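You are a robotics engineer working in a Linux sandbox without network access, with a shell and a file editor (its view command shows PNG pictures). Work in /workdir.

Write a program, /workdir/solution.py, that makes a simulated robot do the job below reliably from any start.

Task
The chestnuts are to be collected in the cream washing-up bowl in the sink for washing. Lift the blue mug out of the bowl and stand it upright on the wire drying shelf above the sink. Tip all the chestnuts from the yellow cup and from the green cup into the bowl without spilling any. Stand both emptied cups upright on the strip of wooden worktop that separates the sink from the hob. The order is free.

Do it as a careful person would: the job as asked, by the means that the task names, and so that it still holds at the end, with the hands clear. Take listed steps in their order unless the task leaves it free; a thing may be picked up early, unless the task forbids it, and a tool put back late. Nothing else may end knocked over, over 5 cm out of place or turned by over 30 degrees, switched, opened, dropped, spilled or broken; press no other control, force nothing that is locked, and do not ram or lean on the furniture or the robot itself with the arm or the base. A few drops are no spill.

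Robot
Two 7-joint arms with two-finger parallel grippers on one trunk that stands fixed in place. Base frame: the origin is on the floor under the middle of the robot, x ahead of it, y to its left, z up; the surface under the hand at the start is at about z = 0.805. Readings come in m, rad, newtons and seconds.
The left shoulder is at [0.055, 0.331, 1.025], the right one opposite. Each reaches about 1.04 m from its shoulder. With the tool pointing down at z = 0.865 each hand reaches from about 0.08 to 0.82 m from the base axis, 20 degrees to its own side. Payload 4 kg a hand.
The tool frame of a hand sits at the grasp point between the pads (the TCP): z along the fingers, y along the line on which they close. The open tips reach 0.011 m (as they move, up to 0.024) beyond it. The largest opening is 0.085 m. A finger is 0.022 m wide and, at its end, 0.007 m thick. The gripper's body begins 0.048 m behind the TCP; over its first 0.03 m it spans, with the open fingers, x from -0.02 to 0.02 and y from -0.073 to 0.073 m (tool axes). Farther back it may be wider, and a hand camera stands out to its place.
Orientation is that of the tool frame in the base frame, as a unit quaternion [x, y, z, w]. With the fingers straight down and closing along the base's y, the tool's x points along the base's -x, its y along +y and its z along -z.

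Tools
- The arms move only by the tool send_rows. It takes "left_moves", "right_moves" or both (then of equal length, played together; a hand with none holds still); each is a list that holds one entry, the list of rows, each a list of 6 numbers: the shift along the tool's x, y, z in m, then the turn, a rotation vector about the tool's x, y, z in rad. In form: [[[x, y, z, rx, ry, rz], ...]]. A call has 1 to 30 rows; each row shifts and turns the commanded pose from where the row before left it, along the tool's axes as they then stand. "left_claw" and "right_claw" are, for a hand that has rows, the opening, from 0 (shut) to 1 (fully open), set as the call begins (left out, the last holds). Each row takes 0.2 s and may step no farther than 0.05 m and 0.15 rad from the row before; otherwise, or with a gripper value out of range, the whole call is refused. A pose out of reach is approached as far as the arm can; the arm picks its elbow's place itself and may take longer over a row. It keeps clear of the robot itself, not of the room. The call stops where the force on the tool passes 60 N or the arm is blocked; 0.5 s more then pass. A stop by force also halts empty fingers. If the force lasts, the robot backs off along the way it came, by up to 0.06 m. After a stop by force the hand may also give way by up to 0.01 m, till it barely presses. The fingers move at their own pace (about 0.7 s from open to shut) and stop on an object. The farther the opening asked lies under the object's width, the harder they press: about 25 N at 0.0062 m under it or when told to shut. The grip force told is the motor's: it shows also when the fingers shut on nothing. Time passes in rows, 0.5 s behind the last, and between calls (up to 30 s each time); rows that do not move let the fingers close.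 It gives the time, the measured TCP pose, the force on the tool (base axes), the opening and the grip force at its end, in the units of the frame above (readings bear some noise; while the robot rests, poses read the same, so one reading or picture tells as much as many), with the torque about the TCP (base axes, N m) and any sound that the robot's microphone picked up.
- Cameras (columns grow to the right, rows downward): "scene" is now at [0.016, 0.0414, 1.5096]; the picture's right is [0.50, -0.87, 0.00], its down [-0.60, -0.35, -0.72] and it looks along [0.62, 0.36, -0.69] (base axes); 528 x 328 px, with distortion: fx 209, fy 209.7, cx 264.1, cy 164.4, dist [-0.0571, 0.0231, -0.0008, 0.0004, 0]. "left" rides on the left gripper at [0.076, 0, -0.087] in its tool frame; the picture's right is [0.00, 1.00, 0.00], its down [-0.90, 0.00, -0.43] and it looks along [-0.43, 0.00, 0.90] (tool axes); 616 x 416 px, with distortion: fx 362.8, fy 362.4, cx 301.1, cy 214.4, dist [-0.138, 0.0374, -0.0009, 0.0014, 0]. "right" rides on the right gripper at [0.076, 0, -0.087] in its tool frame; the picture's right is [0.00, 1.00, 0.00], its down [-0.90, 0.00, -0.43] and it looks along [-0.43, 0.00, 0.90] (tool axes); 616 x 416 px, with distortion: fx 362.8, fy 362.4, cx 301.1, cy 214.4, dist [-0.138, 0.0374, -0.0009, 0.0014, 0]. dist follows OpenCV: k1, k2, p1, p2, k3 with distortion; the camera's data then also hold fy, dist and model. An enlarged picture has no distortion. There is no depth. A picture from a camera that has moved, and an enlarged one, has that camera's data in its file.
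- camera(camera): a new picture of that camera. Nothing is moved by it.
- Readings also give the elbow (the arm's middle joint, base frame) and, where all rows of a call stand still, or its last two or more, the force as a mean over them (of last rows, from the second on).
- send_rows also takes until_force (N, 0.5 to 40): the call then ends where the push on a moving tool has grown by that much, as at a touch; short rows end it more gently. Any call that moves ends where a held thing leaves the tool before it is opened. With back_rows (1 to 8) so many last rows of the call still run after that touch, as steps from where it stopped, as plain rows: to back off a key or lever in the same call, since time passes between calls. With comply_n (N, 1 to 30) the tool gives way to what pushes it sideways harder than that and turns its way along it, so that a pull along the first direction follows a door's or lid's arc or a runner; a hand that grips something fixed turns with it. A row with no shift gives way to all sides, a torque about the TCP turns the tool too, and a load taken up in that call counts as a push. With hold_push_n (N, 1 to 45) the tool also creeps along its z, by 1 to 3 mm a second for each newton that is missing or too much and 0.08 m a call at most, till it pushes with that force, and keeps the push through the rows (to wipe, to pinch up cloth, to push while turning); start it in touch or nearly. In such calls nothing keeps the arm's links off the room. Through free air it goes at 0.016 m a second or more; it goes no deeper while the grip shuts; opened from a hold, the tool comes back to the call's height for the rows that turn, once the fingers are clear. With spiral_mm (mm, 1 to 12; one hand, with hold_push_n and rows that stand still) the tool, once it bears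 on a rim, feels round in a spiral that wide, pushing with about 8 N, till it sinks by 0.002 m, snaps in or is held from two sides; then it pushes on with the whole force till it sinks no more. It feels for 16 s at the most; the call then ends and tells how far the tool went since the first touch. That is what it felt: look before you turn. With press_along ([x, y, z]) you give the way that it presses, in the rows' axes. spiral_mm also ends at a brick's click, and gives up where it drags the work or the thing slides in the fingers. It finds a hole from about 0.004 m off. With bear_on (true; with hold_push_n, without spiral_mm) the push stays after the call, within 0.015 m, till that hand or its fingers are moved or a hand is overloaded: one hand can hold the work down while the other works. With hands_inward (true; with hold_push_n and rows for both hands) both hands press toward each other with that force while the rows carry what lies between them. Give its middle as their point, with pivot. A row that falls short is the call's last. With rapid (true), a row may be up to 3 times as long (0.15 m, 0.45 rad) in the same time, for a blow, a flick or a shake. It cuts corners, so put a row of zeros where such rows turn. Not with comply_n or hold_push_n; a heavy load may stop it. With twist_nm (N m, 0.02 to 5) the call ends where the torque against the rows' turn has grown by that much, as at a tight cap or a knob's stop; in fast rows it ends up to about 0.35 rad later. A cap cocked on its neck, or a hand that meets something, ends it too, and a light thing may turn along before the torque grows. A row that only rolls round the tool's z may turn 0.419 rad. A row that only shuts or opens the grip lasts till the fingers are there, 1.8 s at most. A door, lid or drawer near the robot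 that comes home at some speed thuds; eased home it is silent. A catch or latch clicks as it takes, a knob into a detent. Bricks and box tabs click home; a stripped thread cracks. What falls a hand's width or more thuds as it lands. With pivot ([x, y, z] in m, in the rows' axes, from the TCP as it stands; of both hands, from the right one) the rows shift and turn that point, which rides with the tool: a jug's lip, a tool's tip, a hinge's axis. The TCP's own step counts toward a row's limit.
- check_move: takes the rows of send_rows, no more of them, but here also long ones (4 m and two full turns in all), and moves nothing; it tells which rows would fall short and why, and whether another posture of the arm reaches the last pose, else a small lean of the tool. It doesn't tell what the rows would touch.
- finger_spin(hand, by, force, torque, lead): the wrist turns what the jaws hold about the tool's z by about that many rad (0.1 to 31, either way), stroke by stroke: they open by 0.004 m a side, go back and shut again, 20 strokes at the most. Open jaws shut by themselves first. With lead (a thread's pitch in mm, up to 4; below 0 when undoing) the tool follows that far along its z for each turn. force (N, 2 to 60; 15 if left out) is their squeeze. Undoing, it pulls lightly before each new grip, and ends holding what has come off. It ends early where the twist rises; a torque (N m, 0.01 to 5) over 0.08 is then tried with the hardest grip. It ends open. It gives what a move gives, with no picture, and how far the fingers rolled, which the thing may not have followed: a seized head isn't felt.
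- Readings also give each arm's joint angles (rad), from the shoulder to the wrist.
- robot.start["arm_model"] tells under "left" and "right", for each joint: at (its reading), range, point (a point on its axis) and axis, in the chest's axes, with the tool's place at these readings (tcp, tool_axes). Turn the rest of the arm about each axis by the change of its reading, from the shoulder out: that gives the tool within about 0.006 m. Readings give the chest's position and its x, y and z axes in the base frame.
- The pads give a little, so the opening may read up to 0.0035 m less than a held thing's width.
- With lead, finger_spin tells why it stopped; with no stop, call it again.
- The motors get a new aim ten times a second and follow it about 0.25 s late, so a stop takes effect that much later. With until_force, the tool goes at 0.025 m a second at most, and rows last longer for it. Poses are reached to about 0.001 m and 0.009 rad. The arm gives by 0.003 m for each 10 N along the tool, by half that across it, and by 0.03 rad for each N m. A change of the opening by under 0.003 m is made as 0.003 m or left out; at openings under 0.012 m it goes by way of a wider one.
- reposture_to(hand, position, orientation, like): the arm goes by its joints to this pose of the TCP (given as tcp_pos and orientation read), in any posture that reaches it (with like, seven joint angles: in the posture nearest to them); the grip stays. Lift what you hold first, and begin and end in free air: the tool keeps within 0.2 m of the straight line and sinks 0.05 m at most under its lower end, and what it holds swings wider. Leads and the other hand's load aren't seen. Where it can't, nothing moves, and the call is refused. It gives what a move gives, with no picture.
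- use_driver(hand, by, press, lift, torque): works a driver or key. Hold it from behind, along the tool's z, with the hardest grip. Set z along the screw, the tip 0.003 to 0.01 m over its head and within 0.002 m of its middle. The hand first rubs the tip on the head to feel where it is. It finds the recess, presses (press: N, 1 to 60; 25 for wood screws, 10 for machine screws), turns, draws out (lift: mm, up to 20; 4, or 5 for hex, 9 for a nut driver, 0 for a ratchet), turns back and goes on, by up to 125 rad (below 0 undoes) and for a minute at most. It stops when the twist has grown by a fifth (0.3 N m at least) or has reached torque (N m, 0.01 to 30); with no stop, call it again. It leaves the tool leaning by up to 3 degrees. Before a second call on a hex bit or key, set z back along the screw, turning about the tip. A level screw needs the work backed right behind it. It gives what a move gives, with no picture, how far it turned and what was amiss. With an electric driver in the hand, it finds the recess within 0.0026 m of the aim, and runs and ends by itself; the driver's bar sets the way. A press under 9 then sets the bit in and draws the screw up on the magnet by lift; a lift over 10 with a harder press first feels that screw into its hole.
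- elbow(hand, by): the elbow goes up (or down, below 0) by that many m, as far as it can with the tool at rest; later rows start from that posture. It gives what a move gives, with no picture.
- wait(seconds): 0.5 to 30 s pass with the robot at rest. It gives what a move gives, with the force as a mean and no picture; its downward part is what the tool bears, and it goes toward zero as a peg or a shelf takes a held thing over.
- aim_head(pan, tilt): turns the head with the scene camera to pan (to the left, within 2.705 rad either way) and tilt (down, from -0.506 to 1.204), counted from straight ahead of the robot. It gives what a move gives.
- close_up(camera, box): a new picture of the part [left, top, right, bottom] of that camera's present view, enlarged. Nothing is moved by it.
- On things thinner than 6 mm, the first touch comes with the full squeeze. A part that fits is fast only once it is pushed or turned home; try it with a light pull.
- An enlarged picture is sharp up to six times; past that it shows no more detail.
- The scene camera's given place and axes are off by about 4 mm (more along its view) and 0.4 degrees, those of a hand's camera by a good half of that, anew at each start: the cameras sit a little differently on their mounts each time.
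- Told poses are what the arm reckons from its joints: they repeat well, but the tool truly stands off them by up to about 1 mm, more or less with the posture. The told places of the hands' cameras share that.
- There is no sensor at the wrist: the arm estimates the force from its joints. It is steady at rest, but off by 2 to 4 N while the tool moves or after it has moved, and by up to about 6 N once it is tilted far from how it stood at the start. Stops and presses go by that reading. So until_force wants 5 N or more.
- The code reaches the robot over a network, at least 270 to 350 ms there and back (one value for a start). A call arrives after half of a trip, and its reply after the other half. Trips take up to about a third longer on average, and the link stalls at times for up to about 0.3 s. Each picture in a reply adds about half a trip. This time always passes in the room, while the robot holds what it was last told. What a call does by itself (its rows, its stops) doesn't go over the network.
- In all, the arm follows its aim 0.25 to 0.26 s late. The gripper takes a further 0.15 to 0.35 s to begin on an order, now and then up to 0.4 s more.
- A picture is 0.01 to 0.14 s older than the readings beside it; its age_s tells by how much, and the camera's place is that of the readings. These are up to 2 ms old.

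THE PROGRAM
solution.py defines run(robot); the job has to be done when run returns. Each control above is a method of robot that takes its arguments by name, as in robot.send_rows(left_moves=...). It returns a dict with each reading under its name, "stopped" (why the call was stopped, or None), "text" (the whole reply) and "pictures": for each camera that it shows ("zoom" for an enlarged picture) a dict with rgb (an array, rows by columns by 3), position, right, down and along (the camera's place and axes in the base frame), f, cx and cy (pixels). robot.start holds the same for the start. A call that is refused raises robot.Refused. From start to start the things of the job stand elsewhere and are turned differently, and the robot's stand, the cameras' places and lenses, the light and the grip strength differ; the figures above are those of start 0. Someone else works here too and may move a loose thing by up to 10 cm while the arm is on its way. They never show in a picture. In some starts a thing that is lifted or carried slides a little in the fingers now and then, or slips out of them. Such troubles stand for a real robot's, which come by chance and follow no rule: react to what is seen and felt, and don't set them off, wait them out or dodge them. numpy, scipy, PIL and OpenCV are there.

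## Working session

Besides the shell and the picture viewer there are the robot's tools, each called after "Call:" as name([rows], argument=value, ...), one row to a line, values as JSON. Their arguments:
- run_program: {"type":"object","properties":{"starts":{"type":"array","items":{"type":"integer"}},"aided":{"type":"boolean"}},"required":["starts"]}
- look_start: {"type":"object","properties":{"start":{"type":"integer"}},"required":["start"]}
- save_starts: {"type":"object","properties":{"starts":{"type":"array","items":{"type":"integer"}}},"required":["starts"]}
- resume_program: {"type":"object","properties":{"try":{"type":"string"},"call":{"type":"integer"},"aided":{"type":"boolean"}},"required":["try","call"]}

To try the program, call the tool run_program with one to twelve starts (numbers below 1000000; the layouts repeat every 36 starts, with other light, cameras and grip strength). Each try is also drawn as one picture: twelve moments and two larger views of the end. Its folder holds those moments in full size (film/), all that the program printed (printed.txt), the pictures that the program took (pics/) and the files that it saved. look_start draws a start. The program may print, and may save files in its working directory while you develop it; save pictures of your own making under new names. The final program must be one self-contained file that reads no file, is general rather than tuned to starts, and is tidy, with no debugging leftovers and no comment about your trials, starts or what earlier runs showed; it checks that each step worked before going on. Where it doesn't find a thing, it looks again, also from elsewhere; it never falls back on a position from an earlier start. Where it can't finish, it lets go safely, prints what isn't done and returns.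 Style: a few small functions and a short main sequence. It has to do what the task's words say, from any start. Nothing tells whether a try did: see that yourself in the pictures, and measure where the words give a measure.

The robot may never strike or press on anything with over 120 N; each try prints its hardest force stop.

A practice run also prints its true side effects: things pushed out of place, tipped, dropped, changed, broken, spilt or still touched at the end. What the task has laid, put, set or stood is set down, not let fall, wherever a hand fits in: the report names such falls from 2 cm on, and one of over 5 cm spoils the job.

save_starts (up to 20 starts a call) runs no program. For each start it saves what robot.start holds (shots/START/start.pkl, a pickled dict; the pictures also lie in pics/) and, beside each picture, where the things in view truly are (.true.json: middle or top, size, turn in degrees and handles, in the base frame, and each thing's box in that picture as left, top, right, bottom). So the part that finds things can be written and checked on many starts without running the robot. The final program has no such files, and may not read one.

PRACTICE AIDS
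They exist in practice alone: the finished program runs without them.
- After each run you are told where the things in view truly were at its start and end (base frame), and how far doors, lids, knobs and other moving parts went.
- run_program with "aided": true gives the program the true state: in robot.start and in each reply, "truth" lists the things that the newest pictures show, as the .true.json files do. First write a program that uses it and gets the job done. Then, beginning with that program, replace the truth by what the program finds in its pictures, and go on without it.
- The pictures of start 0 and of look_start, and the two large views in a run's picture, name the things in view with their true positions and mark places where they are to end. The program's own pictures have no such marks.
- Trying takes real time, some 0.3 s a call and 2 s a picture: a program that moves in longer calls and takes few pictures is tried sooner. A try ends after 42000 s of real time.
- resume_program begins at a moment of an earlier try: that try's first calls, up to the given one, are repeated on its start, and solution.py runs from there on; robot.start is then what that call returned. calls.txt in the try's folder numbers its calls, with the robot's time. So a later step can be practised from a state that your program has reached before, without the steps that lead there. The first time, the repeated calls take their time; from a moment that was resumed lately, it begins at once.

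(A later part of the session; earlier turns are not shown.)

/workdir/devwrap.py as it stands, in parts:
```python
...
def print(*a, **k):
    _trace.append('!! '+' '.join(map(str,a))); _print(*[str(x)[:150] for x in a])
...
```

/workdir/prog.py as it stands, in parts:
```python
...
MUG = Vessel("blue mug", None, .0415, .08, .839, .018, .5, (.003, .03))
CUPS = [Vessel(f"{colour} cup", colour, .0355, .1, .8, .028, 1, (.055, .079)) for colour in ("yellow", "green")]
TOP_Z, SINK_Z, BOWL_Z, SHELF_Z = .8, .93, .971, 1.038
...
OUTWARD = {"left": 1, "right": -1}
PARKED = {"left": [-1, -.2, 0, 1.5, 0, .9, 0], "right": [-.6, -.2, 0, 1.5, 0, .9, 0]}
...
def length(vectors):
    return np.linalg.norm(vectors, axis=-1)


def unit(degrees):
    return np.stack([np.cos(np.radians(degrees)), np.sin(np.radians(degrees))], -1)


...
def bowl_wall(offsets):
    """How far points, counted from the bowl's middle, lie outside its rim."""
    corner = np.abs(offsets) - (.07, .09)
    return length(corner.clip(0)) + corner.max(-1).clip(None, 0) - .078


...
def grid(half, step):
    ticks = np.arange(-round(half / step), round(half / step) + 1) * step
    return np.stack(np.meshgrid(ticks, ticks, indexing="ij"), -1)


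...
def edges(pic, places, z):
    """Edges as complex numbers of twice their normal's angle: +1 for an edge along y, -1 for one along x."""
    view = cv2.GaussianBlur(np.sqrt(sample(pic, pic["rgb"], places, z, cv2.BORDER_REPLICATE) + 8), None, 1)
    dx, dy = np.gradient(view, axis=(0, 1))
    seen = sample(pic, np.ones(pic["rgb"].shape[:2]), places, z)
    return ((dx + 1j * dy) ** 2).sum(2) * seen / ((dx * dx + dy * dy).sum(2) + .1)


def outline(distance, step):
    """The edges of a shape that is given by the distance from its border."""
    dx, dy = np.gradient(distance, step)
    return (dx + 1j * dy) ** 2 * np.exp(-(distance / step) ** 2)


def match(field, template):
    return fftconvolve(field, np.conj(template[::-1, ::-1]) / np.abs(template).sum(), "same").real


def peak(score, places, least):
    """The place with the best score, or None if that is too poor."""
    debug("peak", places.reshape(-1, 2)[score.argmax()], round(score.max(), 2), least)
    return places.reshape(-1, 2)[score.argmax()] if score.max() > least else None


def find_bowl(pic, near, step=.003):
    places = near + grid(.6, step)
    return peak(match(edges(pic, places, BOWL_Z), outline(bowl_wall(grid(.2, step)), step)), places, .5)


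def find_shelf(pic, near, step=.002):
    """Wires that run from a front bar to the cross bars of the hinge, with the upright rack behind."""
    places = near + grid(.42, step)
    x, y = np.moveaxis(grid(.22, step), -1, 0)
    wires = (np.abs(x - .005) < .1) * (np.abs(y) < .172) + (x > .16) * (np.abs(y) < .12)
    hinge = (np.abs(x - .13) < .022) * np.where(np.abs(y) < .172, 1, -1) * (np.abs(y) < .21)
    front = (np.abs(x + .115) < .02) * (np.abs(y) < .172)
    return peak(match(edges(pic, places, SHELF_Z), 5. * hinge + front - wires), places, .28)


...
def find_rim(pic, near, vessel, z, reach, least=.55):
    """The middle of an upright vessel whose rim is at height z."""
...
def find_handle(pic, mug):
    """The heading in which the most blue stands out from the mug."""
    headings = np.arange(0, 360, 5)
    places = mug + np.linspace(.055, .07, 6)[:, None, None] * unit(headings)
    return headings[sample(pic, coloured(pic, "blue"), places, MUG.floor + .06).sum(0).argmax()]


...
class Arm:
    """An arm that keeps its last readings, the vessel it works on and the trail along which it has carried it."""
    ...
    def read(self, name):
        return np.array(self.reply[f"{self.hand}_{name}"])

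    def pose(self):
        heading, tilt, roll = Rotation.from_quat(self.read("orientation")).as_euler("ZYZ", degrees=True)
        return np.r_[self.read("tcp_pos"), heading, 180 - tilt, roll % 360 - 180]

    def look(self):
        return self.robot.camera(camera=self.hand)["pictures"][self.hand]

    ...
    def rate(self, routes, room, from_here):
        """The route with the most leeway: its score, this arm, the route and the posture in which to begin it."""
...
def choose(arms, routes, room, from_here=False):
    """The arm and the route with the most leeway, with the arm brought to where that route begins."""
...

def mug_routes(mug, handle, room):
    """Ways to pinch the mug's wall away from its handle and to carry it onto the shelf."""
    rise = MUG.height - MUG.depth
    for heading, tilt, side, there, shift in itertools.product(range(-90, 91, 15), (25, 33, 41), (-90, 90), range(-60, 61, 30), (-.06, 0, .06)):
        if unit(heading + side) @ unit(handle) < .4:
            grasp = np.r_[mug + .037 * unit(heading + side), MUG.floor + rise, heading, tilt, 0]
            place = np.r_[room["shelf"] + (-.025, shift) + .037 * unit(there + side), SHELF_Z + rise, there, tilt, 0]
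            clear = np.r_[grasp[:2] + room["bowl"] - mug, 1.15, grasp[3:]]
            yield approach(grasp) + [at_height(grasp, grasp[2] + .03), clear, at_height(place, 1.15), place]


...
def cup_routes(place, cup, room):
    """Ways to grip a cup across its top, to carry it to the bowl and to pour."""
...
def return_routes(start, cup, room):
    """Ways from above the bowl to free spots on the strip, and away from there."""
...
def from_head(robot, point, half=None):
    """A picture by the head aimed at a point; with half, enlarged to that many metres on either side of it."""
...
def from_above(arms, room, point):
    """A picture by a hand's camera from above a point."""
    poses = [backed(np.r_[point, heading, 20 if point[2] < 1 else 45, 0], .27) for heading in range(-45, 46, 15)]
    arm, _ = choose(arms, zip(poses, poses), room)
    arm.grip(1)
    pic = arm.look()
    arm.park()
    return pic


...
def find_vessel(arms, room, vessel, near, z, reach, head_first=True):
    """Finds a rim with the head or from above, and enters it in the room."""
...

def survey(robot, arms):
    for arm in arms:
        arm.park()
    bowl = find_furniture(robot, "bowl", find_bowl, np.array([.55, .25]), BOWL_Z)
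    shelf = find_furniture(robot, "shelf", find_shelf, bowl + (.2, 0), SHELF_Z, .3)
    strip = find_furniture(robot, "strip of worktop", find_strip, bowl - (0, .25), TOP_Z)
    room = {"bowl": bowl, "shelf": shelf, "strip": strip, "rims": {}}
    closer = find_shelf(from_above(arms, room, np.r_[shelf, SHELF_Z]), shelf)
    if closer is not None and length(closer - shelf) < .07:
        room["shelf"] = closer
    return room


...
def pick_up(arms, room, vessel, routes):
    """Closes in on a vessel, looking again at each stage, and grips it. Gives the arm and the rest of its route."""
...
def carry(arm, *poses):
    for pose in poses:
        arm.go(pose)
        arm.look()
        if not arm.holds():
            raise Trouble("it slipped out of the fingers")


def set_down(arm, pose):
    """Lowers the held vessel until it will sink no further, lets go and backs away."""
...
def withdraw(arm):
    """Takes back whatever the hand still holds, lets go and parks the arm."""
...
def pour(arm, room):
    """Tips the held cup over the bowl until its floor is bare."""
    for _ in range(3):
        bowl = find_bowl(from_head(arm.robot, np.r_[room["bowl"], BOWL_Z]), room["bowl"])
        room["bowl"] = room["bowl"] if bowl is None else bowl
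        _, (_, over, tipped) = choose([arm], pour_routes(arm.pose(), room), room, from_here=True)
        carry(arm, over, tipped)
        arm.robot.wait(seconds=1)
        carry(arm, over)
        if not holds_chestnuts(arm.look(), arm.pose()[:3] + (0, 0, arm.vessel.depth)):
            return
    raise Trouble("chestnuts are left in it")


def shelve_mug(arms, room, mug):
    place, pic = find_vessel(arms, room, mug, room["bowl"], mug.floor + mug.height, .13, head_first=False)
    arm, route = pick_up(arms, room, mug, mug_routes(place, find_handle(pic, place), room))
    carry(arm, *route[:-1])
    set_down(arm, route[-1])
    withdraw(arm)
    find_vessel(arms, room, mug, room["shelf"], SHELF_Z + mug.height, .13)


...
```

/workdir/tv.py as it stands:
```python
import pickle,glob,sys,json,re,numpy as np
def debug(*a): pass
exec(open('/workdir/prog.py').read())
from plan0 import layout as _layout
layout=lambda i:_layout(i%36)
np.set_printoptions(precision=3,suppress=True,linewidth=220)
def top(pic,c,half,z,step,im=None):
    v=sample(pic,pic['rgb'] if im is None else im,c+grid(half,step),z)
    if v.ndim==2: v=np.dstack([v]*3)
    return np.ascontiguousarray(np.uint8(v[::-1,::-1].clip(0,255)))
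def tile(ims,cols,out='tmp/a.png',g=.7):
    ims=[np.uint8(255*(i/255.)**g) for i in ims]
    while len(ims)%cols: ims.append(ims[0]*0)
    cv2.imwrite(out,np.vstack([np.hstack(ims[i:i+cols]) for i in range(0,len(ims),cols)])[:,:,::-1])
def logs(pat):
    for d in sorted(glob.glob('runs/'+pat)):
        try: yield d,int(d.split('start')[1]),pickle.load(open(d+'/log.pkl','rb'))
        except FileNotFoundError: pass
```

```bash
cd /workdir && python3 - <<'E'
s=open('prog.py').read()
def rep(a,b):
    global s
    assert s.count(a)==1,(s.count(a),a); s=s.replace(a,b)
rep('''def find_bowl(pic, near, step=.003):
    places = near + grid(.6, step)
    return peak(match(edges(pic, places, BOWL_Z), outline(bowl_wall(grid(.2, step)), step)), places, .5)''','''def find_bowl(pic, near, reach=.45, step=.003):
    places = near + grid(reach + .18, step)
    score = match(edges(pic, places, BOWL_Z), outline(bowl_wall(grid(.18, step)), step))
    return peak(score * (length(places - near) < reach), places, .47)''')
rep('''    wires = (np.abs(x - .005) < .1) * (np.abs(y) < .172) + (x > .16) * (np.abs(y) < .12)
    hinge = (np.abs(x - .13) < .022) * np.where(np.abs(y) < .172, 1, -1) * (np.abs(y) < .21)
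    front = (np.abs(x + .115) < .02) * (np.abs(y) < .172)''','''    wires = (np.abs(x + .005) < .1) * (np.abs(y) < .172) + (x > .15) * (np.abs(y) < .12)
    hinge = (np.abs(x - .12) < .022) * np.where(np.abs(y) < .172, 1, -1) * (np.abs(y) < .21)
    front = (np.abs(x + .125) < .02) * (np.abs(y) < .172)''')
rep("places, .28)","places, .25)")
rep('''            grasp = np.r_[mug + .037 * unit(heading + side), MUG.floor + rise, heading, tilt, 0]
            place = np.r_[room["shelf"] + (-.03'''.replace('-.03','-.025')+''', shift) + .037 * unit(there + side), SHELF_Z + rise, there, tilt, 0]
''','''            grasp = pinch(mug, MUG.floor, heading, tilt, side)
            place = pinch(room["shelf"] + (-.03, shift), SHELF_Z, there, tilt, side)
''')
rep('''    rise = MUG.height - MUG.depth
''','')
rep('''def mug_routes''','''def pinch(mug, floor, heading, tilt, side):
    """The pose that grips the mug's wall on its left or right side, with the slanting pads centred on the curve."""
    middle = mug + .037 * unit(heading + side) + MUG.depth * np.tan(np.radians(tilt)) / 2 * unit(heading)
    return np.r_[middle, floor + MUG.height - MUG.depth, heading, tilt, 0]


def mug_routes''')
rep('''def survey(robot, arms):''','''def glance(robot, room):
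    """Follows the bowl and the standing vessels, as far as the head can see them past the arms."""
    pic = from_head(robot, np.r_[room["bowl"], BOWL_Z])
    bowl = find_bowl(pic, room["bowl"], .12)
    if bowl is not None:
        room["bowl"] = bowl
    for vessel, rim in room["rims"].items():
        place = find_rim(pic, rim[:2], vessel, rim[2], .12)
        if place is not None:
            rim[:2] = place


def survey(robot, arms):''')
rep('''        bowl = find_bowl(from_head(arm.robot, np.r_[room["bowl"], BOWL_Z]), room["bowl"])
        room["bowl"] = room["bowl"] if bowl is None else bowl
''','''        glance(arm.robot, room)
''')
rep("        arm.look()\n        if not arm.holds","        arm.look()  # debug\n        if not arm.holds")
s=s[:s.index('def shelve_mug')]+'''# The job

def shelve_mug(arms, room):
    mug, pic = find_vessel(arms, room, MUG, room["bowl"], MUG.floor + MUG.height, .14, head_first=False)
    arm, route = pick_up(arms, room, MUG, mug_routes(mug, find_handle(pic, mug), room))
    carry(arm, *route[:-1])
    set_down(arm, route[-1])


def empty_cup(arms, room, cup):
    for each in CUPS:
        find_vessel(arms, room, each, room["strip"], each.floor + each.height, .32)
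    arm, route = pick_up(arms, room, cup, cup_routes(room["rims"][cup][:2], cup, room))
    carry(arm, *route[:2])
    pour(arm, room)
    glance(arm.robot, room)
    _, route = choose([arm], return_routes(arm.pose(), cup, room), room, from_here=True)
    carry(arm, *route[1:3])
    set_down(arm, route[3])


def in_place(arms, room, vessel):
    """Whether the vessel is seen upright where it is to end."""
    goal, floor, leeway = (room["shelf"], SHELF_Z, (.1, .15)) if vessel is MUG else (room["strip"], TOP_Z, (.175, .05))
    try:
        place, _ = find_vessel(arms, room, vessel, goal, floor + vessel.height, max(leeway))
    except Trouble:
        return False
    return (np.abs(place - goal) < leeway).all()


def attempt(arms, room, vessel):
    """Deals with one vessel, ends with empty, parked hands and tells whether it worked."""
    try:
        glance(arms[0].robot, room)
        if vessel is MUG:
            shelve_mug(arms, room)
        else:
            empty_cup(arms, room, vessel)
    except Trouble as trouble:
        print(f"{vessel.name}: {trouble}")
        return False
    finally:
        for arm in arms:
            if arm.vessel:
                withdraw(arm)
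    return in_place(arms, room, vessel)


def run(robot):
    arms = [Arm(robot, hand) for hand in OUTWARD]
    undone = [MUG, *CUPS]
    try:
        room = survey(robot, arms)
        for _ in range(12):
            if attempt(arms, room, undone[0]):
                undone = undone[1:] or [vessel for vessel in (MUG, *CUPS) if not in_place(arms, room, vessel)]
            if not undone:
                return
    except (Trouble, robot.Refused) as trouble:
        print(f"Stopped: {trouble}")
    print("Not done:", ", ".join(vessel.name for vessel in undone))
'''
open('prog.py','w').write(s)
E
cat > t9.py <<'E'
exec(open('/workdir/tv.py').read())
import time
from multiprocessing import Pool
class R:
    def __init__(s,i): s.start=pickle.load(open(f'shots/{i}/start.pkl','rb'))
last={}
def debug(*a): last[a[0]]=a
def one(k):
    rng=np.random.default_rng(k); i=k%36; B,cups=layout(i); r=R(i); arms=[Arm(r,h) for h in OUTWARD]
    for a in arms: a.reply={a.hand+'_joint angles':PARKED[a.hand]}
    room=dict(bowl=B,shelf=B+(.23,-.035),strip=B+(-.02,-.31),rims={})
    def best(routes):
        last.clear(); routes=np.array(list(routes)); p=max((a.rate(routes,room,False) for a in arms),key=lambda p:p[0])
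        return p[0],last.get(p[1].hand,[0]*8)[5],p[1].hand[0]
    while True:
        d=unit(rng.uniform(0,360))*rng.uniform(.04,.1)
        if abs(d[0])<.065 and abs(d[1])<.085: break
    h=-90+rng.uniform(-40,40); t0=time.time()
    m=best(mug_routes(B+d,h,room)); out=f'{i} mug {d.round(2)} h{h:.0f} {m[0]:.1f} {m[1]:.1f}{m[2]}'; bad=m[1]<.3
    room['rims'][MUG]=np.r_[room['shelf']+(-.03,0),1.118]
    for j in range(2):
        while True:
            c=cups[j]+unit(rng.uniform(0,360))*rng.uniform(.04,.1); e=c-B
            if e[1]<-.257 and -.225<e[0]<.24 and length(c-cups[1-j])>.08: break
        room['rims'][CUPS[0]]=np.r_[cups[1-j],.9]
        m=best(cup_routes(c,CUPS[0],room)); out+=f' | cup {e.round(2)} other {(cups[1-j]-c).round(2)} {m[0]:.1f} {m[1]:.1f}{m[2]}'; bad|=m[1]<.3
    return bad,out+f' {time.time()-t0:.0f}s'
if __name__=='__main__':
    res=Pool(4).map(one,range(108))
    print(sum(b for b,_ in res)); print('\n'.join(o for b,o in res if b))
E
nproc; OMP_NUM_THREADS=1 timeout 560 python3 t9.py
```

```text
2
15
0 mug [-0.04 -0.04] h-127 2.1 2.7l | cup [-0.1  -0.26] other [ 0.04 -0.07] -0.9 -0.7r | cup [ 0.01 -0.37] other [-0.19  0.1 ] 1.1 1.6r 18s
1 mug [0.06 0.08] h-105 0.5 1.1l | cup [-0.1  -0.29] other [ 0.07 -0.06] -0.4 -0.1l | cup [-0.09 -0.36] other [-0.09  0.06] 1.2 1.7r 20s
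3 mug [0.05 0.03] h-66 2.1 2.9l | cup [-0.02 -0.32] other [0.19 0.06] 1.5 2.1r | cup [ 0.1  -0.27] other [-0.08 -0.03] -0.9 -0.7l 18s
8 mug [-0.04  0.08] h-60 -1.1 -0.6l | cup [-0.2  -0.26] other [ 0.37 -0.03] 0.1 0.7r | cup [ 0.14 -0.26] other [-0.29 -0.04] 1.0 1.5r 22s
26 mug [-0.05  0.  ] h-125 0.0 0.3l | cup [-0.22 -0.45] other [0.4 0.1] 1.7 1.9r | cup [ 0.1  -0.38] other [-0.3   0.01] 1.7 1.9r 11s
35 mug [-0.04  0.06] h-55 -1.0 -0.6l | cup [-0.17 -0.37] other [0.12 0.09] 1.5 2.1r | cup [ 0.02 -0.28] other [-0.24 -0.07] 1.5 2.0r 19s
0 mug [0.03 0.06] h-58 2.0 2.9l | cup [-0.15 -0.31] other [ 0.09 -0.03] -0.7 -0.3l | cup [-0.02 -0.29] other [-0.17  0.02] 1.1 1.6r 15s
14 mug [0.01 0.08] h-125 0.9 1.3l | cup [-0.1  -0.31] other [ 0.19 -0.03] 1.7 2.1r | cup [ 0.04 -0.31] other [-0.08  0.02] -0.8 -0.7l 16s
15 mug [ 0.05 -0.02] h-110 2.0 2.6l | cup [-0.15 -0.35] other [0.19 0.07] 1.5 1.8r | cup [-0.06 -0.28] other [-0.08 -0.01] -0.4 -0.1r 15s
18 mug [0.01 0.07] h-124 1.3 1.9l | cup [-0.13 -0.34] other [0.2  0.04] 1.7 1.9r | cup [-0.   -0.28] other [-0.09 -0.04] -0.8 -0.7l 18s
24 mug [-0.02  0.04] h-126 1.8 2.5l | cup [ 0.03 -0.28] other [0.09 0.  ] 0.3 0.7l | cup [ 0.03 -0.31] other [-0.09  0.03] -0.1 0.3r 12s
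29 mug [-0.04  0.04] h-55 -0.6 -0.1l | cup [-0.13 -0.38] other [0.24 0.02] 1.8 1.9r | cup [ 0.16 -0.34] other [-0.24 -0.  ] 1.8 1.9r 11s
16 mug [0.02 0.08] h-75 -0.8 -0.3l | cup [-0.21 -0.4 ] other [0.3 0.1] 1.7 1.9r | cup [ 0.13 -0.27] other [-0.31 -0.06] 0.9 1.6r 18s
20 mug [-0.04 -0.03] h-102 1.8 2.5l | cup [-0.04 -0.3 ] other [0.2  0.02] 0.9 1.4l | cup [ 0.24 -0.27] other [-0.3   0.01] -0.5 -0.1l 14s
21 mug [-0.06  0.02] h-77 -0.6 -0.4l | cup [-0.07 -0.27] other [0.15 0.  ] 1.3 1.9r | cup [ 0.12 -0.26] other [-0.29 -0.04] 0.4 0.8r 16s
```

```bash
cd /workdir && wc prog.py devwrap.py && cat prog.py
```

```text
  602  3502 27375 prog.py
   39   144  2006 devwrap.py
  641  3646 29381 total
"""Stands the mug on the drying shelf, tips both cups into the bowl and stands the cups between sink and hob.

A pose is [x, y, z, heading, tilt, roll] in metres and degrees: the fingers point along the heading, tilted up
from straight down, and at roll 0 the hand camera is on top. The room holds the middles of the bowl, the shelf
and the strip of worktop, as seen, and the rims of the vessels that stand about.
"""
import itertools
from collections import namedtuple

import cv2
import numpy as np
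from scipy.signal import fftconvolve
from scipy.spatial.transform import Rotation

Vessel = namedtuple("Vessel", "name lining radius height floor depth opening widths")
MUG = Vessel("blue mug", None, .0415, .08, .839, .018, .5, (.003, .03))
CUPS = [Vessel(f"{colour} cup", colour, .0355, .1, .8, .028, 1, (.055, .079)) for colour in ("yellow", "green")]
TOP_Z, SINK_Z, BOWL_Z, SHELF_Z = .8, .93, .971, 1.038
COLOURS = {"chestnut": (-40, 22, .15), "wood": (5, 36, .4), "yellow": (36, 75, .4), "green": (85, 165, .3), "blue": (212, 255, .45)}
OUTWARD = {"left": 1, "right": -1}
PARKED = {"left": [-1, -.2, 0, 1.5, 0, .9, 0], "right": [-.6, -.2, 0, 1.5, 0, .9, 0]}
# The hand as balls: x, y, z in the tool's frame, and radius.
HAND = np.array([(0, .047, .008, .011), (0, -.047, .008, .011), (0, .05, -.015, .014), (0, -.05, -.015, .014),
                 (0, .055, -.045, .02), (0, -.055, -.045, .02), (0, .05, -.075, .022), (0, -.05, -.075, .022),
                 (0, 0, -.075, .025), (0, 0, -.13, .045), (-.036, 0, -.1, .028), (.08, 0, -.098, .025),
                 (.06, .028, -.15, .025), (.06, -.028, -.15, .025), (0, 0, -.19, .04), (0, 0, -.25, .04)])


class Trouble(Exception):
    """A step did not go as it should."""


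# Geometry

def length(vectors):
    return np.linalg.norm(vectors, axis=-1)


def unit(degrees):
    return np.stack([np.cos(np.radians(degrees)), np.sin(np.radians(degrees))], -1)


def frames(poses):
    """The tool's 4 x 4 frames at these poses."""
    poses = np.asarray(poses, float)
    flat = poses.reshape(-1, 6)
    out = np.tile(np.eye(4), (len(flat), 1, 1))
    out[:, :3, :3] = Rotation.from_euler("ZYZ", flat[:, 3:] * [1, -1, 1] + [0, 180, 180], degrees=True).as_matrix()
    out[:, :3, 3] = flat[:, :3]
    return out.reshape(*poses.shape[:-1], 4, 4)


def backed(pose, by=.09):
    return np.r_[pose[:3] - by * frames(pose)[:3, 2], pose[3:]]


def at_height(pose, z):
    return np.r_[pose[:2], z, pose[3:]]


def bowl_wall(offsets):
    """How far points, counted from the bowl's middle, lie outside its rim."""
    corner = np.abs(offsets) - (.07, .09)
    return length(corner.clip(0)) + corner.max(-1).clip(None, 0) - .078


def clearance(points, room):
    """How far points are from worktop, sink, shelf, wall, utensils, trunk, bowl and standing vessels."""
    (sx, sy), (tx, ty) = room["shelf"], room["strip"]
    boxes = [((tx - .24, -9, 0), (9, 9, TOP_Z + .005)),
             ((tx - .25, ty + .09, 0), (9, ty + .14, SINK_Z)), ((tx - .25, ty + .09, 0), (tx - .19, 9, SINK_Z)),
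             ((sx - .112, sy - .177, SHELF_Z - .023), (9, sy + .177, SHELF_Z)), ((sx + .11, -9, 0), (9, 9, 9)),
             ((sx + .05, -9, .95), (9, sy - .165, 1.35)), ((sx + .02, sy + .2, .95), (9, 9, 1.35)),
             ((-.3, -.1, 0), (.07, .1, 1.6))]
    gaps = [length(np.maximum(np.subtract(low, points), points - high).clip(0)) for low, high in boxes]
    xy, z = points[..., :2], points[..., 2]
    wall = bowl_wall(xy - room["bowl"]) + .006 + .2 * (BOWL_Z - z).clip(0)
    gaps.append(np.hypot((np.abs(wall) - .008).clip(0), (z - BOWL_Z - .004).clip(0)))
    for x, y, top in room["rims"].values():
        gaps.append(np.hypot((length(xy - (x, y)) - .04).clip(0), (z - top).clip(0)))
    return np.min(gaps, 0)


# Seeing: a picture is laid onto a level plane, where things have their true shape and size.

def pixels(pic, points):
    local = (points - pic["position"]) @ np.array([pic["right"], pic["down"], pic["along"]]).T
    x, y = np.moveaxis(local[..., :2] / local[..., 2:].clip(1e-3), -1, 0).clip(-1.6, 1.6)
    k1, k2, p1, p2, k3 = pic.get("dist", np.zeros(5))
    r = x * x + y * y
    radial = 1 + r * (k1 + r * (k2 + r * k3))
    x, y = x * radial + 2 * p1 * x * y + p2 * (r + 2 * x * x), y * radial + p1 * (r + 2 * y * y) + 2 * p2 * x * y
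    return np.stack([pic["cx"] + pic["f"] * x, pic["cy"] + pic.get("fy", pic["f"]) * y], -1).astype(np.float32)


def grid(half, step):
    ticks = np.arange(-round(half / step), round(half / step) + 1) * step
    return np.stack(np.meshgrid(ticks, ticks, indexing="ij"), -1)


def sample(pic, image, places, z, border=cv2.BORDER_CONSTANT):
    """The values of an image at places of the plane at height z."""
    return cv2.remap(np.float32(image), pixels(pic, np.insert(places, 2, z, -1)), None, cv2.INTER_LINEAR, borderMode=border)


def coloured(pic, colour, blur=1):
    hue, saturation, _ = cv2.split(cv2.cvtColor(cv2.GaussianBlur(pic["rgb"] / np.float32(255), None, blur), cv2.COLOR_RGB2HSV))
    low, high, least = COLOURS[colour]
    return ((hue - low) % 360 < high - low) & (saturation > least)


def edges(pic, places, z):
    """Edges as complex numbers of twice their normal's angle: +1 for an edge along y, -1 for one along x."""
    view = cv2.GaussianBlur(np.sqrt(sample(pic, pic["rgb"], places, z, cv2.BORDER_REPLICATE) + 8), None, 1)
    dx, dy = np.gradient(view, axis=(0, 1))
    seen = sample(pic, np.ones(pic["rgb"].shape[:2]), places, z)
    return ((dx + 1j * dy) ** 2).sum(2) * seen / ((dx * dx + dy * dy).sum(2) + .1)


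def outline(distance, step):
    """The edges of a shape that is given by the distance from its border."""
    dx, dy = np.gradient(distance, step)
    return (dx + 1j * dy) ** 2 * np.exp(-(distance / step) ** 2)


def match(field, template):
    return fftconvolve(field, np.conj(template[::-1, ::-1]) / np.abs(template).sum(), "same").real


def peak(score, places, least):
    """The place with the best score, or None if that is too poor."""
    debug("peak", places.reshape(-1, 2)[score.argmax()], round(score.max(), 2), least)
    return places.reshape(-1, 2)[score.argmax()] if score.max() > least else None


def find_bowl(pic, near, reach=.45, step=.003):
    places = near + grid(reach + .18, step)
    score = match(edges(pic, places, BOWL_Z), outline(bowl_wall(grid(.18, step)), step))
    return peak(score * (length(places - near) < reach), places, .47)


def find_shelf(pic, near, step=.002):
    """Wires that run from a front bar to the cross bars of the hinge, with the upright rack behind."""
    places = near + grid(.42, step)
    x, y = np.moveaxis(grid(.22, step), -1, 0)
    wires = (np.abs(x + .005) < .1) * (np.abs(y) < .172) + (x > .15) * (np.abs(y) < .12)
    hinge = (np.abs(x - .12) < .022) * np.where(np.abs(y) < .172, 1, -1) * (np.abs(y) < .21)
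    front = (np.abs(x + .125) < .02) * (np.abs(y) < .172)
    return peak(match(edges(pic, places, SHELF_Z), 5. * hinge + front - wires), places, .25)


def find_strip(pic, near, step=.004):
    """The wood beside the front left corner of the black hob."""
    places = near + grid(.8, step)
    x, y = np.moveaxis(grid(.32, step), -1, 0)
    hob = (x > -.18) & (x < .2) & (y < -.087)
    wood = (x > -.22) & (x < .2) & (y < -.035) & ~hob
    dark = cv2.blur(pic["rgb"], (3, 3)).max(2) < .35 * np.percentile(pic["rgb"].max(2), 80)
    return peak(match(sample(pic, 1. * dark - coloured(pic, "wood"), places, TOP_Z), hob - 2. * wood), places, .65)


def find_rim(pic, near, vessel, z, reach, least=.55):
    """The middle of an upright vessel whose rim is at height z."""
    step = .001 if length(pic["position"] - np.r_[near, z]) < .45 else .0015
    places = near + grid(reach + vessel.radius, step)
    distance = length(grid(vessel.radius + 3 * step, step)) - vessel.radius
    score = match(edges(pic, places, z), outline(distance, step)) * (length(places - near) < reach)
    if vessel.lining:
        score *= match(sample(pic, coloured(pic, vessel.lining), places, z), 1. * (distance < 0)) > .15
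    return peak(score, places, least)


def find_handle(pic, mug):
    """The heading in which the most blue stands out from the mug."""
    headings = np.arange(0, 360, 5)
    places = mug + np.linspace(.055, .07, 6)[:, None, None] * unit(headings)
    return headings[sample(pic, coloured(pic, "blue"), places, MUG.floor + .06).sum(0).argmax()]


def holds_chestnuts(pic, rim):
    """Whether anything brown lies on the floor of the upright cup with this rim."""
    offsets = grid(.022, .001)
    brown = sample(pic, coloured(pic, "chestnut", 3), rim[:2] + offsets, rim[2] - .085)
    debug("brown", round(brown[length(offsets) < .022].mean(), 2))
    return brown[length(offsets) < .022].mean() > .08


# Moving

class Chain:
    """An arm's kinematics, for many postures at once."""

    def __init__(self, start, hand):
        model, chest = start["arm_model"][hand], np.array(start["chest position"])
        self.at, self.range = np.array(model["at"]), np.array(model["range"])
        self.points, self.axes = model["point"] + chest, model["axis"] / length(model["axis"])[:, None]
        self.tool = np.eye(4)
        self.tool[:3] = np.c_[np.transpose(model["tool_axes"]), model["tcp"] + chest]
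        self.twists = np.zeros((7, 4, 4))
        self.twists[:, :3, :3] = np.cross(np.eye(3), self.axes[:, None])
        self.twists[:, :3, 3] = np.cross(self.points, self.axes)

    def forward(self, q):
        """The tool's frames and the joints' points and axes."""
        link, points, axes = np.tile(np.eye(4), (len(q), 1, 1)), [], []
        for angle, point, axis, twist in zip((q - self.at).T[..., None, None], self.points, self.axes, self.twists):
            points.append(link[:, :3, :3] @ point + link[:, :3, 3])
            axes.append(link[:, :3, :3] @ axis)
            link = link @ (np.eye(4) + np.sin(angle) * twist + (1 - np.cos(angle)) * (twist @ twist))
        return link @ self.tool, np.stack(points, 1), np.stack(axes, 1)

    def follow(self, q, poses, rounds):
        """The nearest postures at these poses, and how far each is from a singular one (-1 if out of reach)."""
        goal = frames(poses)
        for _ in range(rounds):
            tool, points, axes = self.forward(q)
            miss = np.c_[goal[:, :3, 3] - tool[:, :3, 3], .15 * np.cross(tool[:, :3, :3], goal[:, :3, :3], axis=1).sum(2)]
            jacobian = np.concatenate([np.cross(axes, tool[:, None, :3, 3] - points), .3 * axes], 2)
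            square = jacobian.transpose(0, 2, 1) @ jacobian
            step = (jacobian @ np.linalg.solve(square + 1e-4 * np.eye(6), miss[..., None]))[..., 0]
            q = q + step / np.maximum(1, np.abs(step).max(1, keepdims=True) / .4)
        return q, np.where(length(miss) < .001, np.sqrt(np.linalg.eigvalsh(square)[:, 0].clip(0)), -1)

    def margins(self, q, room):
        """The leeway of the hand, of the arm and of the joints; 1 is ample."""
        tool, points, _ = self.forward(q)
        hand = HAND[:, :3] @ tool[:, :3, :3].transpose(0, 2, 1) + tool[:, None, :3, 3]
        return np.c_[(clearance(hand, room) - HAND[:, 3]).min(1) / .015,
                     (clearance(points[:, 2:6], room).min(1) - .05) / .04,
                     np.minimum(q - self.range[:, 0], self.range[:, 1] - q).min(1) / .15]


class Arm:
    """An arm that keeps its last readings, the vessel it works on and the trail along which it has carried it."""

    def __init__(self, robot, hand):
        self.robot, self.hand, self.chain, self.reply = robot, hand, Chain(robot.start, hand), robot.start
        self.vessel, self.trail = None, []

    def read(self, name):
        return np.array(self.reply[f"{self.hand}_{name}"])

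    def pose(self):
        heading, tilt, roll = Rotation.from_quat(self.read("orientation")).as_euler("ZYZ", degrees=True)
        return np.r_[self.read("tcp_pos"), heading, 180 - tilt, roll % 360 - 180]

    def look(self):
        return self.robot.camera(camera=self.hand)["pictures"][self.hand]

    def holds(self):
        return self.read("gripper_force") > 5 and self.vessel.widths[0] < self.read("grip_width") < self.vessel.widths[1]

    def posture(self, q):
        tool = self.chain.forward(np.array([q]))[0][0]
        goal = {"position": tool[:3, 3].tolist(), "orientation": Rotation.from_matrix(tool[:3, :3]).as_quat().tolist()}
        for _ in range(4):
            try:
                self.reply = self.robot.reposture_to(hand=self.hand, like=list(map(float, q)), **goal)
                if self.reply["stopped"]:
                    raise Trouble(self.reply["stopped"])
                return
            except self.robot.Refused as refusal:
                debug("refused", refusal)
                self.move(self.pose() + (0, 0, .02, 0, 0, 0))
        raise Trouble("the arm finds no way to change its posture")

    def park(self):
        self.posture(PARKED[self.hand])

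    def send(self, rows, **options):
        self.reply = self.robot.send_rows(**{f"{self.hand}_moves": [rows]}, **options)
        return not self.reply["stopped"]

    def grip(self, opening):
        self.send([[0] * 6], **{f"{self.hand}_claw": opening})

    def move(self, pose, pace=.02, **options):
        """Heads straight for a pose, by pace metres a row, and tells whether nothing stopped it."""
        start = self.pose()
        change = pose - start
        change[3] = (change[3] + 180) % 360 - 180
        count = int(max(length(change[:3]), np.abs(change[3:]).sum() / 180) / pace) + 1
        tools = frames(np.linspace(start, start + change, count + 1))
        steps = np.linalg.inv(tools[:-1]) @ tools[1:]
        rows = np.c_[steps[:, :3, 3], Rotation.from_matrix(steps[:, :3, :3]).as_rotvec()].tolist()
        return all(self.send(rows[i:i + 30], **options) for i in range(0, count, 30))

    def go(self, *poses, **options):
        """Goes through poses that have to be reached."""
        for pose in poses:
            self.trail.append(self.pose())
            if not self.move(pose, **options) or length(self.read("tcp_pos") - pose[:3]) > .015:
                raise Trouble(self.reply["stopped"] or "the arm fell short")

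    def rate(self, routes, room, from_here):
        """The route with the most leeway: its score, this arm, the route and the posture in which to begin it."""
        chain, now, tools = self.chain, self.read("joint angles"), frames(routes)
        wrists = tools[..., :3, 3] - .31 * tools[..., :3, 2] - chain.points[1]
        in_reach = (np.abs(length(wrists) - .49) < .243).all(1)
        routes, wrists = routes[in_reach], wrists[in_reach, 0]
        if not len(routes):
            return -np.inf, self, None, None
        if from_here:
            q, margins = np.tile(now, (len(routes), 1)), []
        else:
            swing = np.repeat([-.8, 0, .8], len(routes))
            routes, wrists = np.tile(routes, (3, 1, 1)), np.tile(wrists, (3, 1))
            q = np.tile([0, .4, 0, 1.5, 0, .9, 0], (len(routes), 1))
            q[:, 0], q[:, 2] = swing - OUTWARD[self.hand] * np.arctan2(wrists[:, 1], wrists[:, 0]), swing
            q = (chain.follow(q, routes[:, 0], 25)[0] + np.pi) % (2 * np.pi) - np.pi
            margins = [chain.margins(now + share * (q - now), room) for share in (.25, .5, .75, 1)]
        first = q
        for leg, share in itertools.product(range(routes.shape[1] - 1), np.linspace(.2, 1, 5)):
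            q, ease = chain.follow(q, routes[:, leg] * (1 - share) + routes[:, leg + 1] * share, 4)
            margins += [chain.margins(q, room), ease[:, None] / .03]
        score = -np.log(np.exp(-3 * np.concatenate(margins, 1)).sum(1)) / 3
        best = score.argmax()
        debug(self.hand, len(routes), 'score', round(score[best], 2), 'min', round(np.concatenate(margins, 1)[best].min(), 2), routes[best, min(2, routes.shape[1] - 1)].round(3).tolist(), routes[best, -1].round(3).tolist())
        return score[best], self, routes[best], first[best]


def choose(arms, routes, room, from_here=False):
    """The arm and the route with the most leeway, with the arm brought to where that route begins."""
    routes = np.array(list(routes))
    score, arm, route, q = max((arm.rate(routes, room, from_here) for arm in arms), key=lambda plan: plan[0])
    if score < -1:
        raise Trouble("there is no clear way")
    if not from_here:
        arm.posture(q)
    return arm, route


# Routes

def approach(grasp):
    return [at_height(backed(grasp), 1.13), backed(grasp), grasp]


def pinch(mug, floor, heading, tilt, side):
    """The pose that grips the mug's wall on its left or right side, with the slanting pads centred on the curve."""
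    middle = mug + .037 * unit(heading + side) + MUG.depth * np.tan(np.radians(tilt)) / 2 * unit(heading)
    return np.r_[middle, floor + MUG.height - MUG.depth, heading, tilt, 0]


def mug_routes(mug, handle, room):
    """Ways to pinch the mug's wall away from its handle and to carry it onto the shelf."""
    for heading, tilt, side, there, shift in itertools.product(range(-90, 91, 15), (25, 33, 41), (-90, 90), range(-60, 61, 30), (-.06, 0, .06)):
        if unit(heading + side) @ unit(handle) < .4:
            grasp = pinch(mug, MUG.floor, heading, tilt, side)
            place = pinch(room["shelf"] + (-.03, shift), SHELF_Z, there, tilt, side)
            clear = np.r_[grasp[:2] + room["bowl"] - mug, 1.15, grasp[3:]]
            yield approach(grasp) + [at_height(grasp, grasp[2] + .03), clear, at_height(place, 1.15), place]


def way_out(grasp, room):
    """From the strip up beside the shelf, and along the strip until the way to the bowl is open."""
    raised = np.r_[grasp[0], grasp[1] + np.clip(room["strip"][1] - grasp[1], -.01, .01), .975, grasp[3:]]
    return [raised, np.r_[min(grasp[0], room["shelf"][0] - .245), room["strip"][1], 1.08, grasp[3:]]]


def pour_routes(start, room):
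    """Ways to roll a held cup over above the bowl, clear of the shelf."""
    for heading, roll, short in itertools.product(range(-90, 111, 20), (-155, 155), (-.02, .03)):
        if abs(heading - start[3]) <= 100:
            x, y = room["bowl"] - (.015, 0) - short * unit(heading)
            over = np.r_[min(x, room["shelf"][0] - .23), y, 1.08, heading, start[4], 0]
            yield [start, over, np.r_[over[:2], 1.06, heading, 135 - start[4], roll]]


def cup_routes(place, cup, room):
    """Ways to grip a cup across its top, to carry it to the bowl and to pour."""
    for heading, tilt in itertools.product(range(-120, 151, 15), (45, 57)):
        grasp = np.r_[place, cup.floor + cup.height - cup.depth, heading, tilt, 0]
        raised, gate = way_out(grasp, room)
        for pour in pour_routes(gate, room):
            yield approach(grasp) + [raised] + pour


def return_routes(start, cup, room):
    """Ways from above the bowl to free spots on the strip, and away from there."""
    spots = room["strip"] + np.linspace((-.135, 0), (.135, 0), 10)
    gaps = np.min([np.full(len(spots), .15)] + [length(spots - rim[:2]) for rim in room["rims"].values()], 0)
    for spot, heading in itertools.product(spots[gaps == gaps.max()], range(-120, 151, 15)):
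        place = np.r_[spot, cup.floor + cup.height - cup.depth, heading, start[4], 0]
        yield [start] + way_out(place, room)[::-1] + approach(place)[::-1]


# Looking about

def from_head(robot, point, half=None):
    """A picture by the head aimed at a point; with half, enlarged to that many metres on either side of it."""
    x, y, z = point - robot.start["pictures"]["scene"]["position"]
    robot.aim_head(pan=float(np.arctan2(y, x)), tilt=float(min(np.arctan2(-z, np.hypot(x, y)), 1.2)))
    pic = robot.camera(camera="scene")["pictures"]["scene"]
    if half is None:
        return pic
    middle, size = pixels(pic, point), pic["f"] * half / length([x, y, z]) * np.array([1.3, .8])
    box = np.clip([middle - size, middle + size], 0, pic["rgb"].shape[1::-1])
    return robot.close_up(camera="scene", box=box.astype(int).ravel().tolist())["pictures"]["zoom"]


def from_above(arms, room, point):
    """A picture by a hand's camera from above a point."""
    poses = [backed(np.r_[point, heading, 20 if point[2] < 1 else 45, 0], .27) for heading in range(-45, 46, 15)]
    arm, _ = choose(arms, zip(poses, poses), room)
    arm.grip(1)
    pic = arm.look()
    arm.park()
    return pic


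def first_sight(name, pictures, find):
    """What find makes of the first picture that shows the thing, and that picture."""
    for pic in pictures:
        place = find(pic)
        if place is not None:
            return place, pic
    raise Trouble(f"the {name} is not to be seen")


def find_furniture(robot, name, find, near, z, half=None):
    shifts = (0, 0), (0, .25), (0, -.25), (.2, 0)
    pictures = (from_head(robot, np.r_[near + shift, z], half) for shift in shifts)
    return first_sight(name, pictures, lambda pic: find(pic, near))[0]


def find_vessel(arms, room, vessel, near, z, reach, head_first=True):
    """Finds a rim with the head or from above, and enters it in the room."""
    def pictures():
        point = np.r_[near, z]
        if head_first:
            yield from_head(arms[0].robot, point, reach + .1)
        for shift in 0, -.1, .1:
            yield from_above(arms, room, point + (shift, 0, 0))
        yield from_head(arms[0].robot, point)

    place, pic = first_sight(vessel.name, pictures(), lambda pic: find_rim(pic, near, vessel, z, reach))
    room["rims"][vessel] = np.r_[place, z]
    return place, pic


def glance(robot, room):
    """Follows the bowl and the standing vessels, as far as the head can see them past the arms."""
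    pic = from_head(robot, np.r_[room["bowl"], BOWL_Z])
    bowl = find_bowl(pic, room["bowl"], .12)
    if bowl is not None:
        room["bowl"] = bowl
    for vessel, rim in room["rims"].items():
        place = find_rim(pic, rim[:2], vessel, rim[2], .12)
        if place is not None:
            rim[:2] = place


def survey(robot, arms):
    for arm in arms:
        arm.park()
    bowl = find_furniture(robot, "bowl", find_bowl, np.array([.55, .25]), BOWL_Z)
    shelf = find_furniture(robot, "shelf", find_shelf, bowl + (.2, 0), SHELF_Z, .3)
    strip = find_furniture(robot, "strip of worktop", find_strip, bowl - (0, .25), TOP_Z)
    room = {"bowl": bowl, "shelf": shelf, "strip": strip, "rims": {}}
    closer = find_shelf(from_above(arms, room, np.r_[shelf, SHELF_Z]), shelf)
    if closer is not None and length(closer - shelf) < .07:
        room["shelf"] = closer
    return room


# Handling

def pick_up(arms, room, vessel, routes):
    """Closes in on a vessel, looking again at each stage, and grips it. Gives the arm and the rest of its route."""
    rim = room["rims"].pop(vessel)
    arm, route = choose(arms, routes, room)
    arm.vessel = vessel
    arm.grip(vessel.opening)
    for stage, slack, least, options in (0, .03, .55, {}), (1, .02, .55, {}), (2, .008, .4, {"pace": .005, "until_force": 15}):
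        if stage:
            arm.go(route[stage], **options)
        seen = find_rim(arm.look(), rim[:2], vessel, rim[2], .12, least)
        if seen is None or length(seen - rim[:2]) > slack:
            raise Trouble("it is no longer where it was")
        route[1:4, :2] += seen - rim[:2]
        rim[:2] = seen
    arm.grip(0)
    arm.trail = []
    if not arm.holds():
        raise Trouble("the fingers did not get hold of it")
    return arm, route[3:]


def carry(arm, *poses):
    for pose in poses:
        arm.go(pose)
        arm.look()  # debug
        if not arm.holds():
            raise Trouble("it slipped out of the fingers")


def set_down(arm, pose):
    """Lowers the held vessel until it will sink no further, lets go and backs away."""
    arm.go(at_height(pose, pose[2] + .035))
    before = np.inf
    while before - arm.pose()[2] > .005:
        before = arm.pose()[2]
        if arm.move(at_height(pose, pose[2] - .03), pace=.0022, until_force=6):
            raise Trouble("nothing bears it")
    if arm.pose()[2] > pose[2] + .025:
        raise Trouble("something is in the way under it")
    arm.grip(arm.vessel.opening)
    arm.go(backed(arm.pose()), pace=.015)


def withdraw(arm):
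    """Takes back whatever the hand still holds, lets go and parks the arm."""
    if arm.holds():
        grasp, *trail = arm.trail or [arm.pose()]
        for pose in trail[::-1]:
            arm.move(pose)
        set_down(arm, grasp)
    else:
        pose, above_rim = arm.pose(), arm.vessel.floor + arm.vessel.height + .02
        arm.grip(arm.vessel.opening)
        arm.move(backed(pose, max(above_rim - pose[2], 0) / unit(pose[4])[0]))
    arm.move(at_height(arm.pose(), max(arm.pose()[2], 1.13)))
    arm.park()
    arm.vessel = None


def pour(arm, room):
    """Tips the held cup over the bowl until its floor is bare."""
    for _ in range(3):
        glance(arm.robot, room)
        _, (_, over, tipped) = choose([arm], pour_routes(arm.pose(), room), room, from_here=True)
        carry(arm, over, tipped)
        arm.robot.wait(seconds=1)
        carry(arm, over)
        if not holds_chestnuts(arm.look(), arm.pose()[:3] + (0, 0, arm.vessel.depth)):
            return
    raise Trouble("chestnuts are left in it")


# The job

def shelve_mug(arms, room):
    mug, pic = find_vessel(arms, room, MUG, room["bowl"], MUG.floor + MUG.height, .14, head_first=False)
    arm, route = pick_up(arms, room, MUG, mug_routes(mug, find_handle(pic, mug), room))
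    carry(arm, *route[:-1])
    set_down(arm, route[-1])


def empty_cup(arms, room, cup):
    for each in CUPS:
        find_vessel(arms, room, each, room["strip"], each.floor + each.height, .32)
    arm, route = pick_up(arms, room, cup, cup_routes(room["rims"][cup][:2], cup, room))
    carry(arm, *route[:2])
    pour(arm, room)
    glance(arm.robot, room)
    _, route = choose([arm], return_routes(arm.pose(), cup, room), room, from_here=True)
    carry(arm, *route[1:3])
    set_down(arm, route[3])


def in_place(arms, room, vessel):
    """Whether the vessel is seen upright where it is to end."""
    goal, floor, leeway = (room["shelf"], SHELF_Z, (.1, .15)) if vessel is MUG else (room["strip"], TOP_Z, (.175, .05))
    try:
        place, _ = find_vessel(arms, room, vessel, goal, floor + vessel.height, max(leeway))
    except Trouble:
        return False
    return (np.abs(place - goal) < leeway).all()


def attempt(arms, room, vessel):
    """Deals with one vessel, ends with empty, parked hands and tells whether it worked."""
    try:
        glance(arms[0].robot, room)
        if vessel is MUG:
            shelve_mug(arms, room)
        else:
            empty_cup(arms, room, vessel)
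    except Trouble as trouble:
        print(f"{vessel.name}: {trouble}")
        return False
    finally:
        for arm in arms:
            if arm.vessel:
                withdraw(arm)
    return in_place(arms, room, vessel)


def run(robot):
    arms = [Arm(robot, hand) for hand in OUTWARD]
    undone = [MUG, *CUPS]
    try:
        room = survey(robot, arms)
        for _ in range(12):
            if attempt(arms, room, undone[0]):
                undone = undone[1:] or [vessel for vessel in (MUG, *CUPS) if not in_place(arms, room, vessel)]
            if not undone:
                return
    except (Trouble, robot.Refused) as trouble:
        print(f"Stopped: {trouble}")
    print("Not done:", ", ".join(vessel.name for vessel in undone))
```

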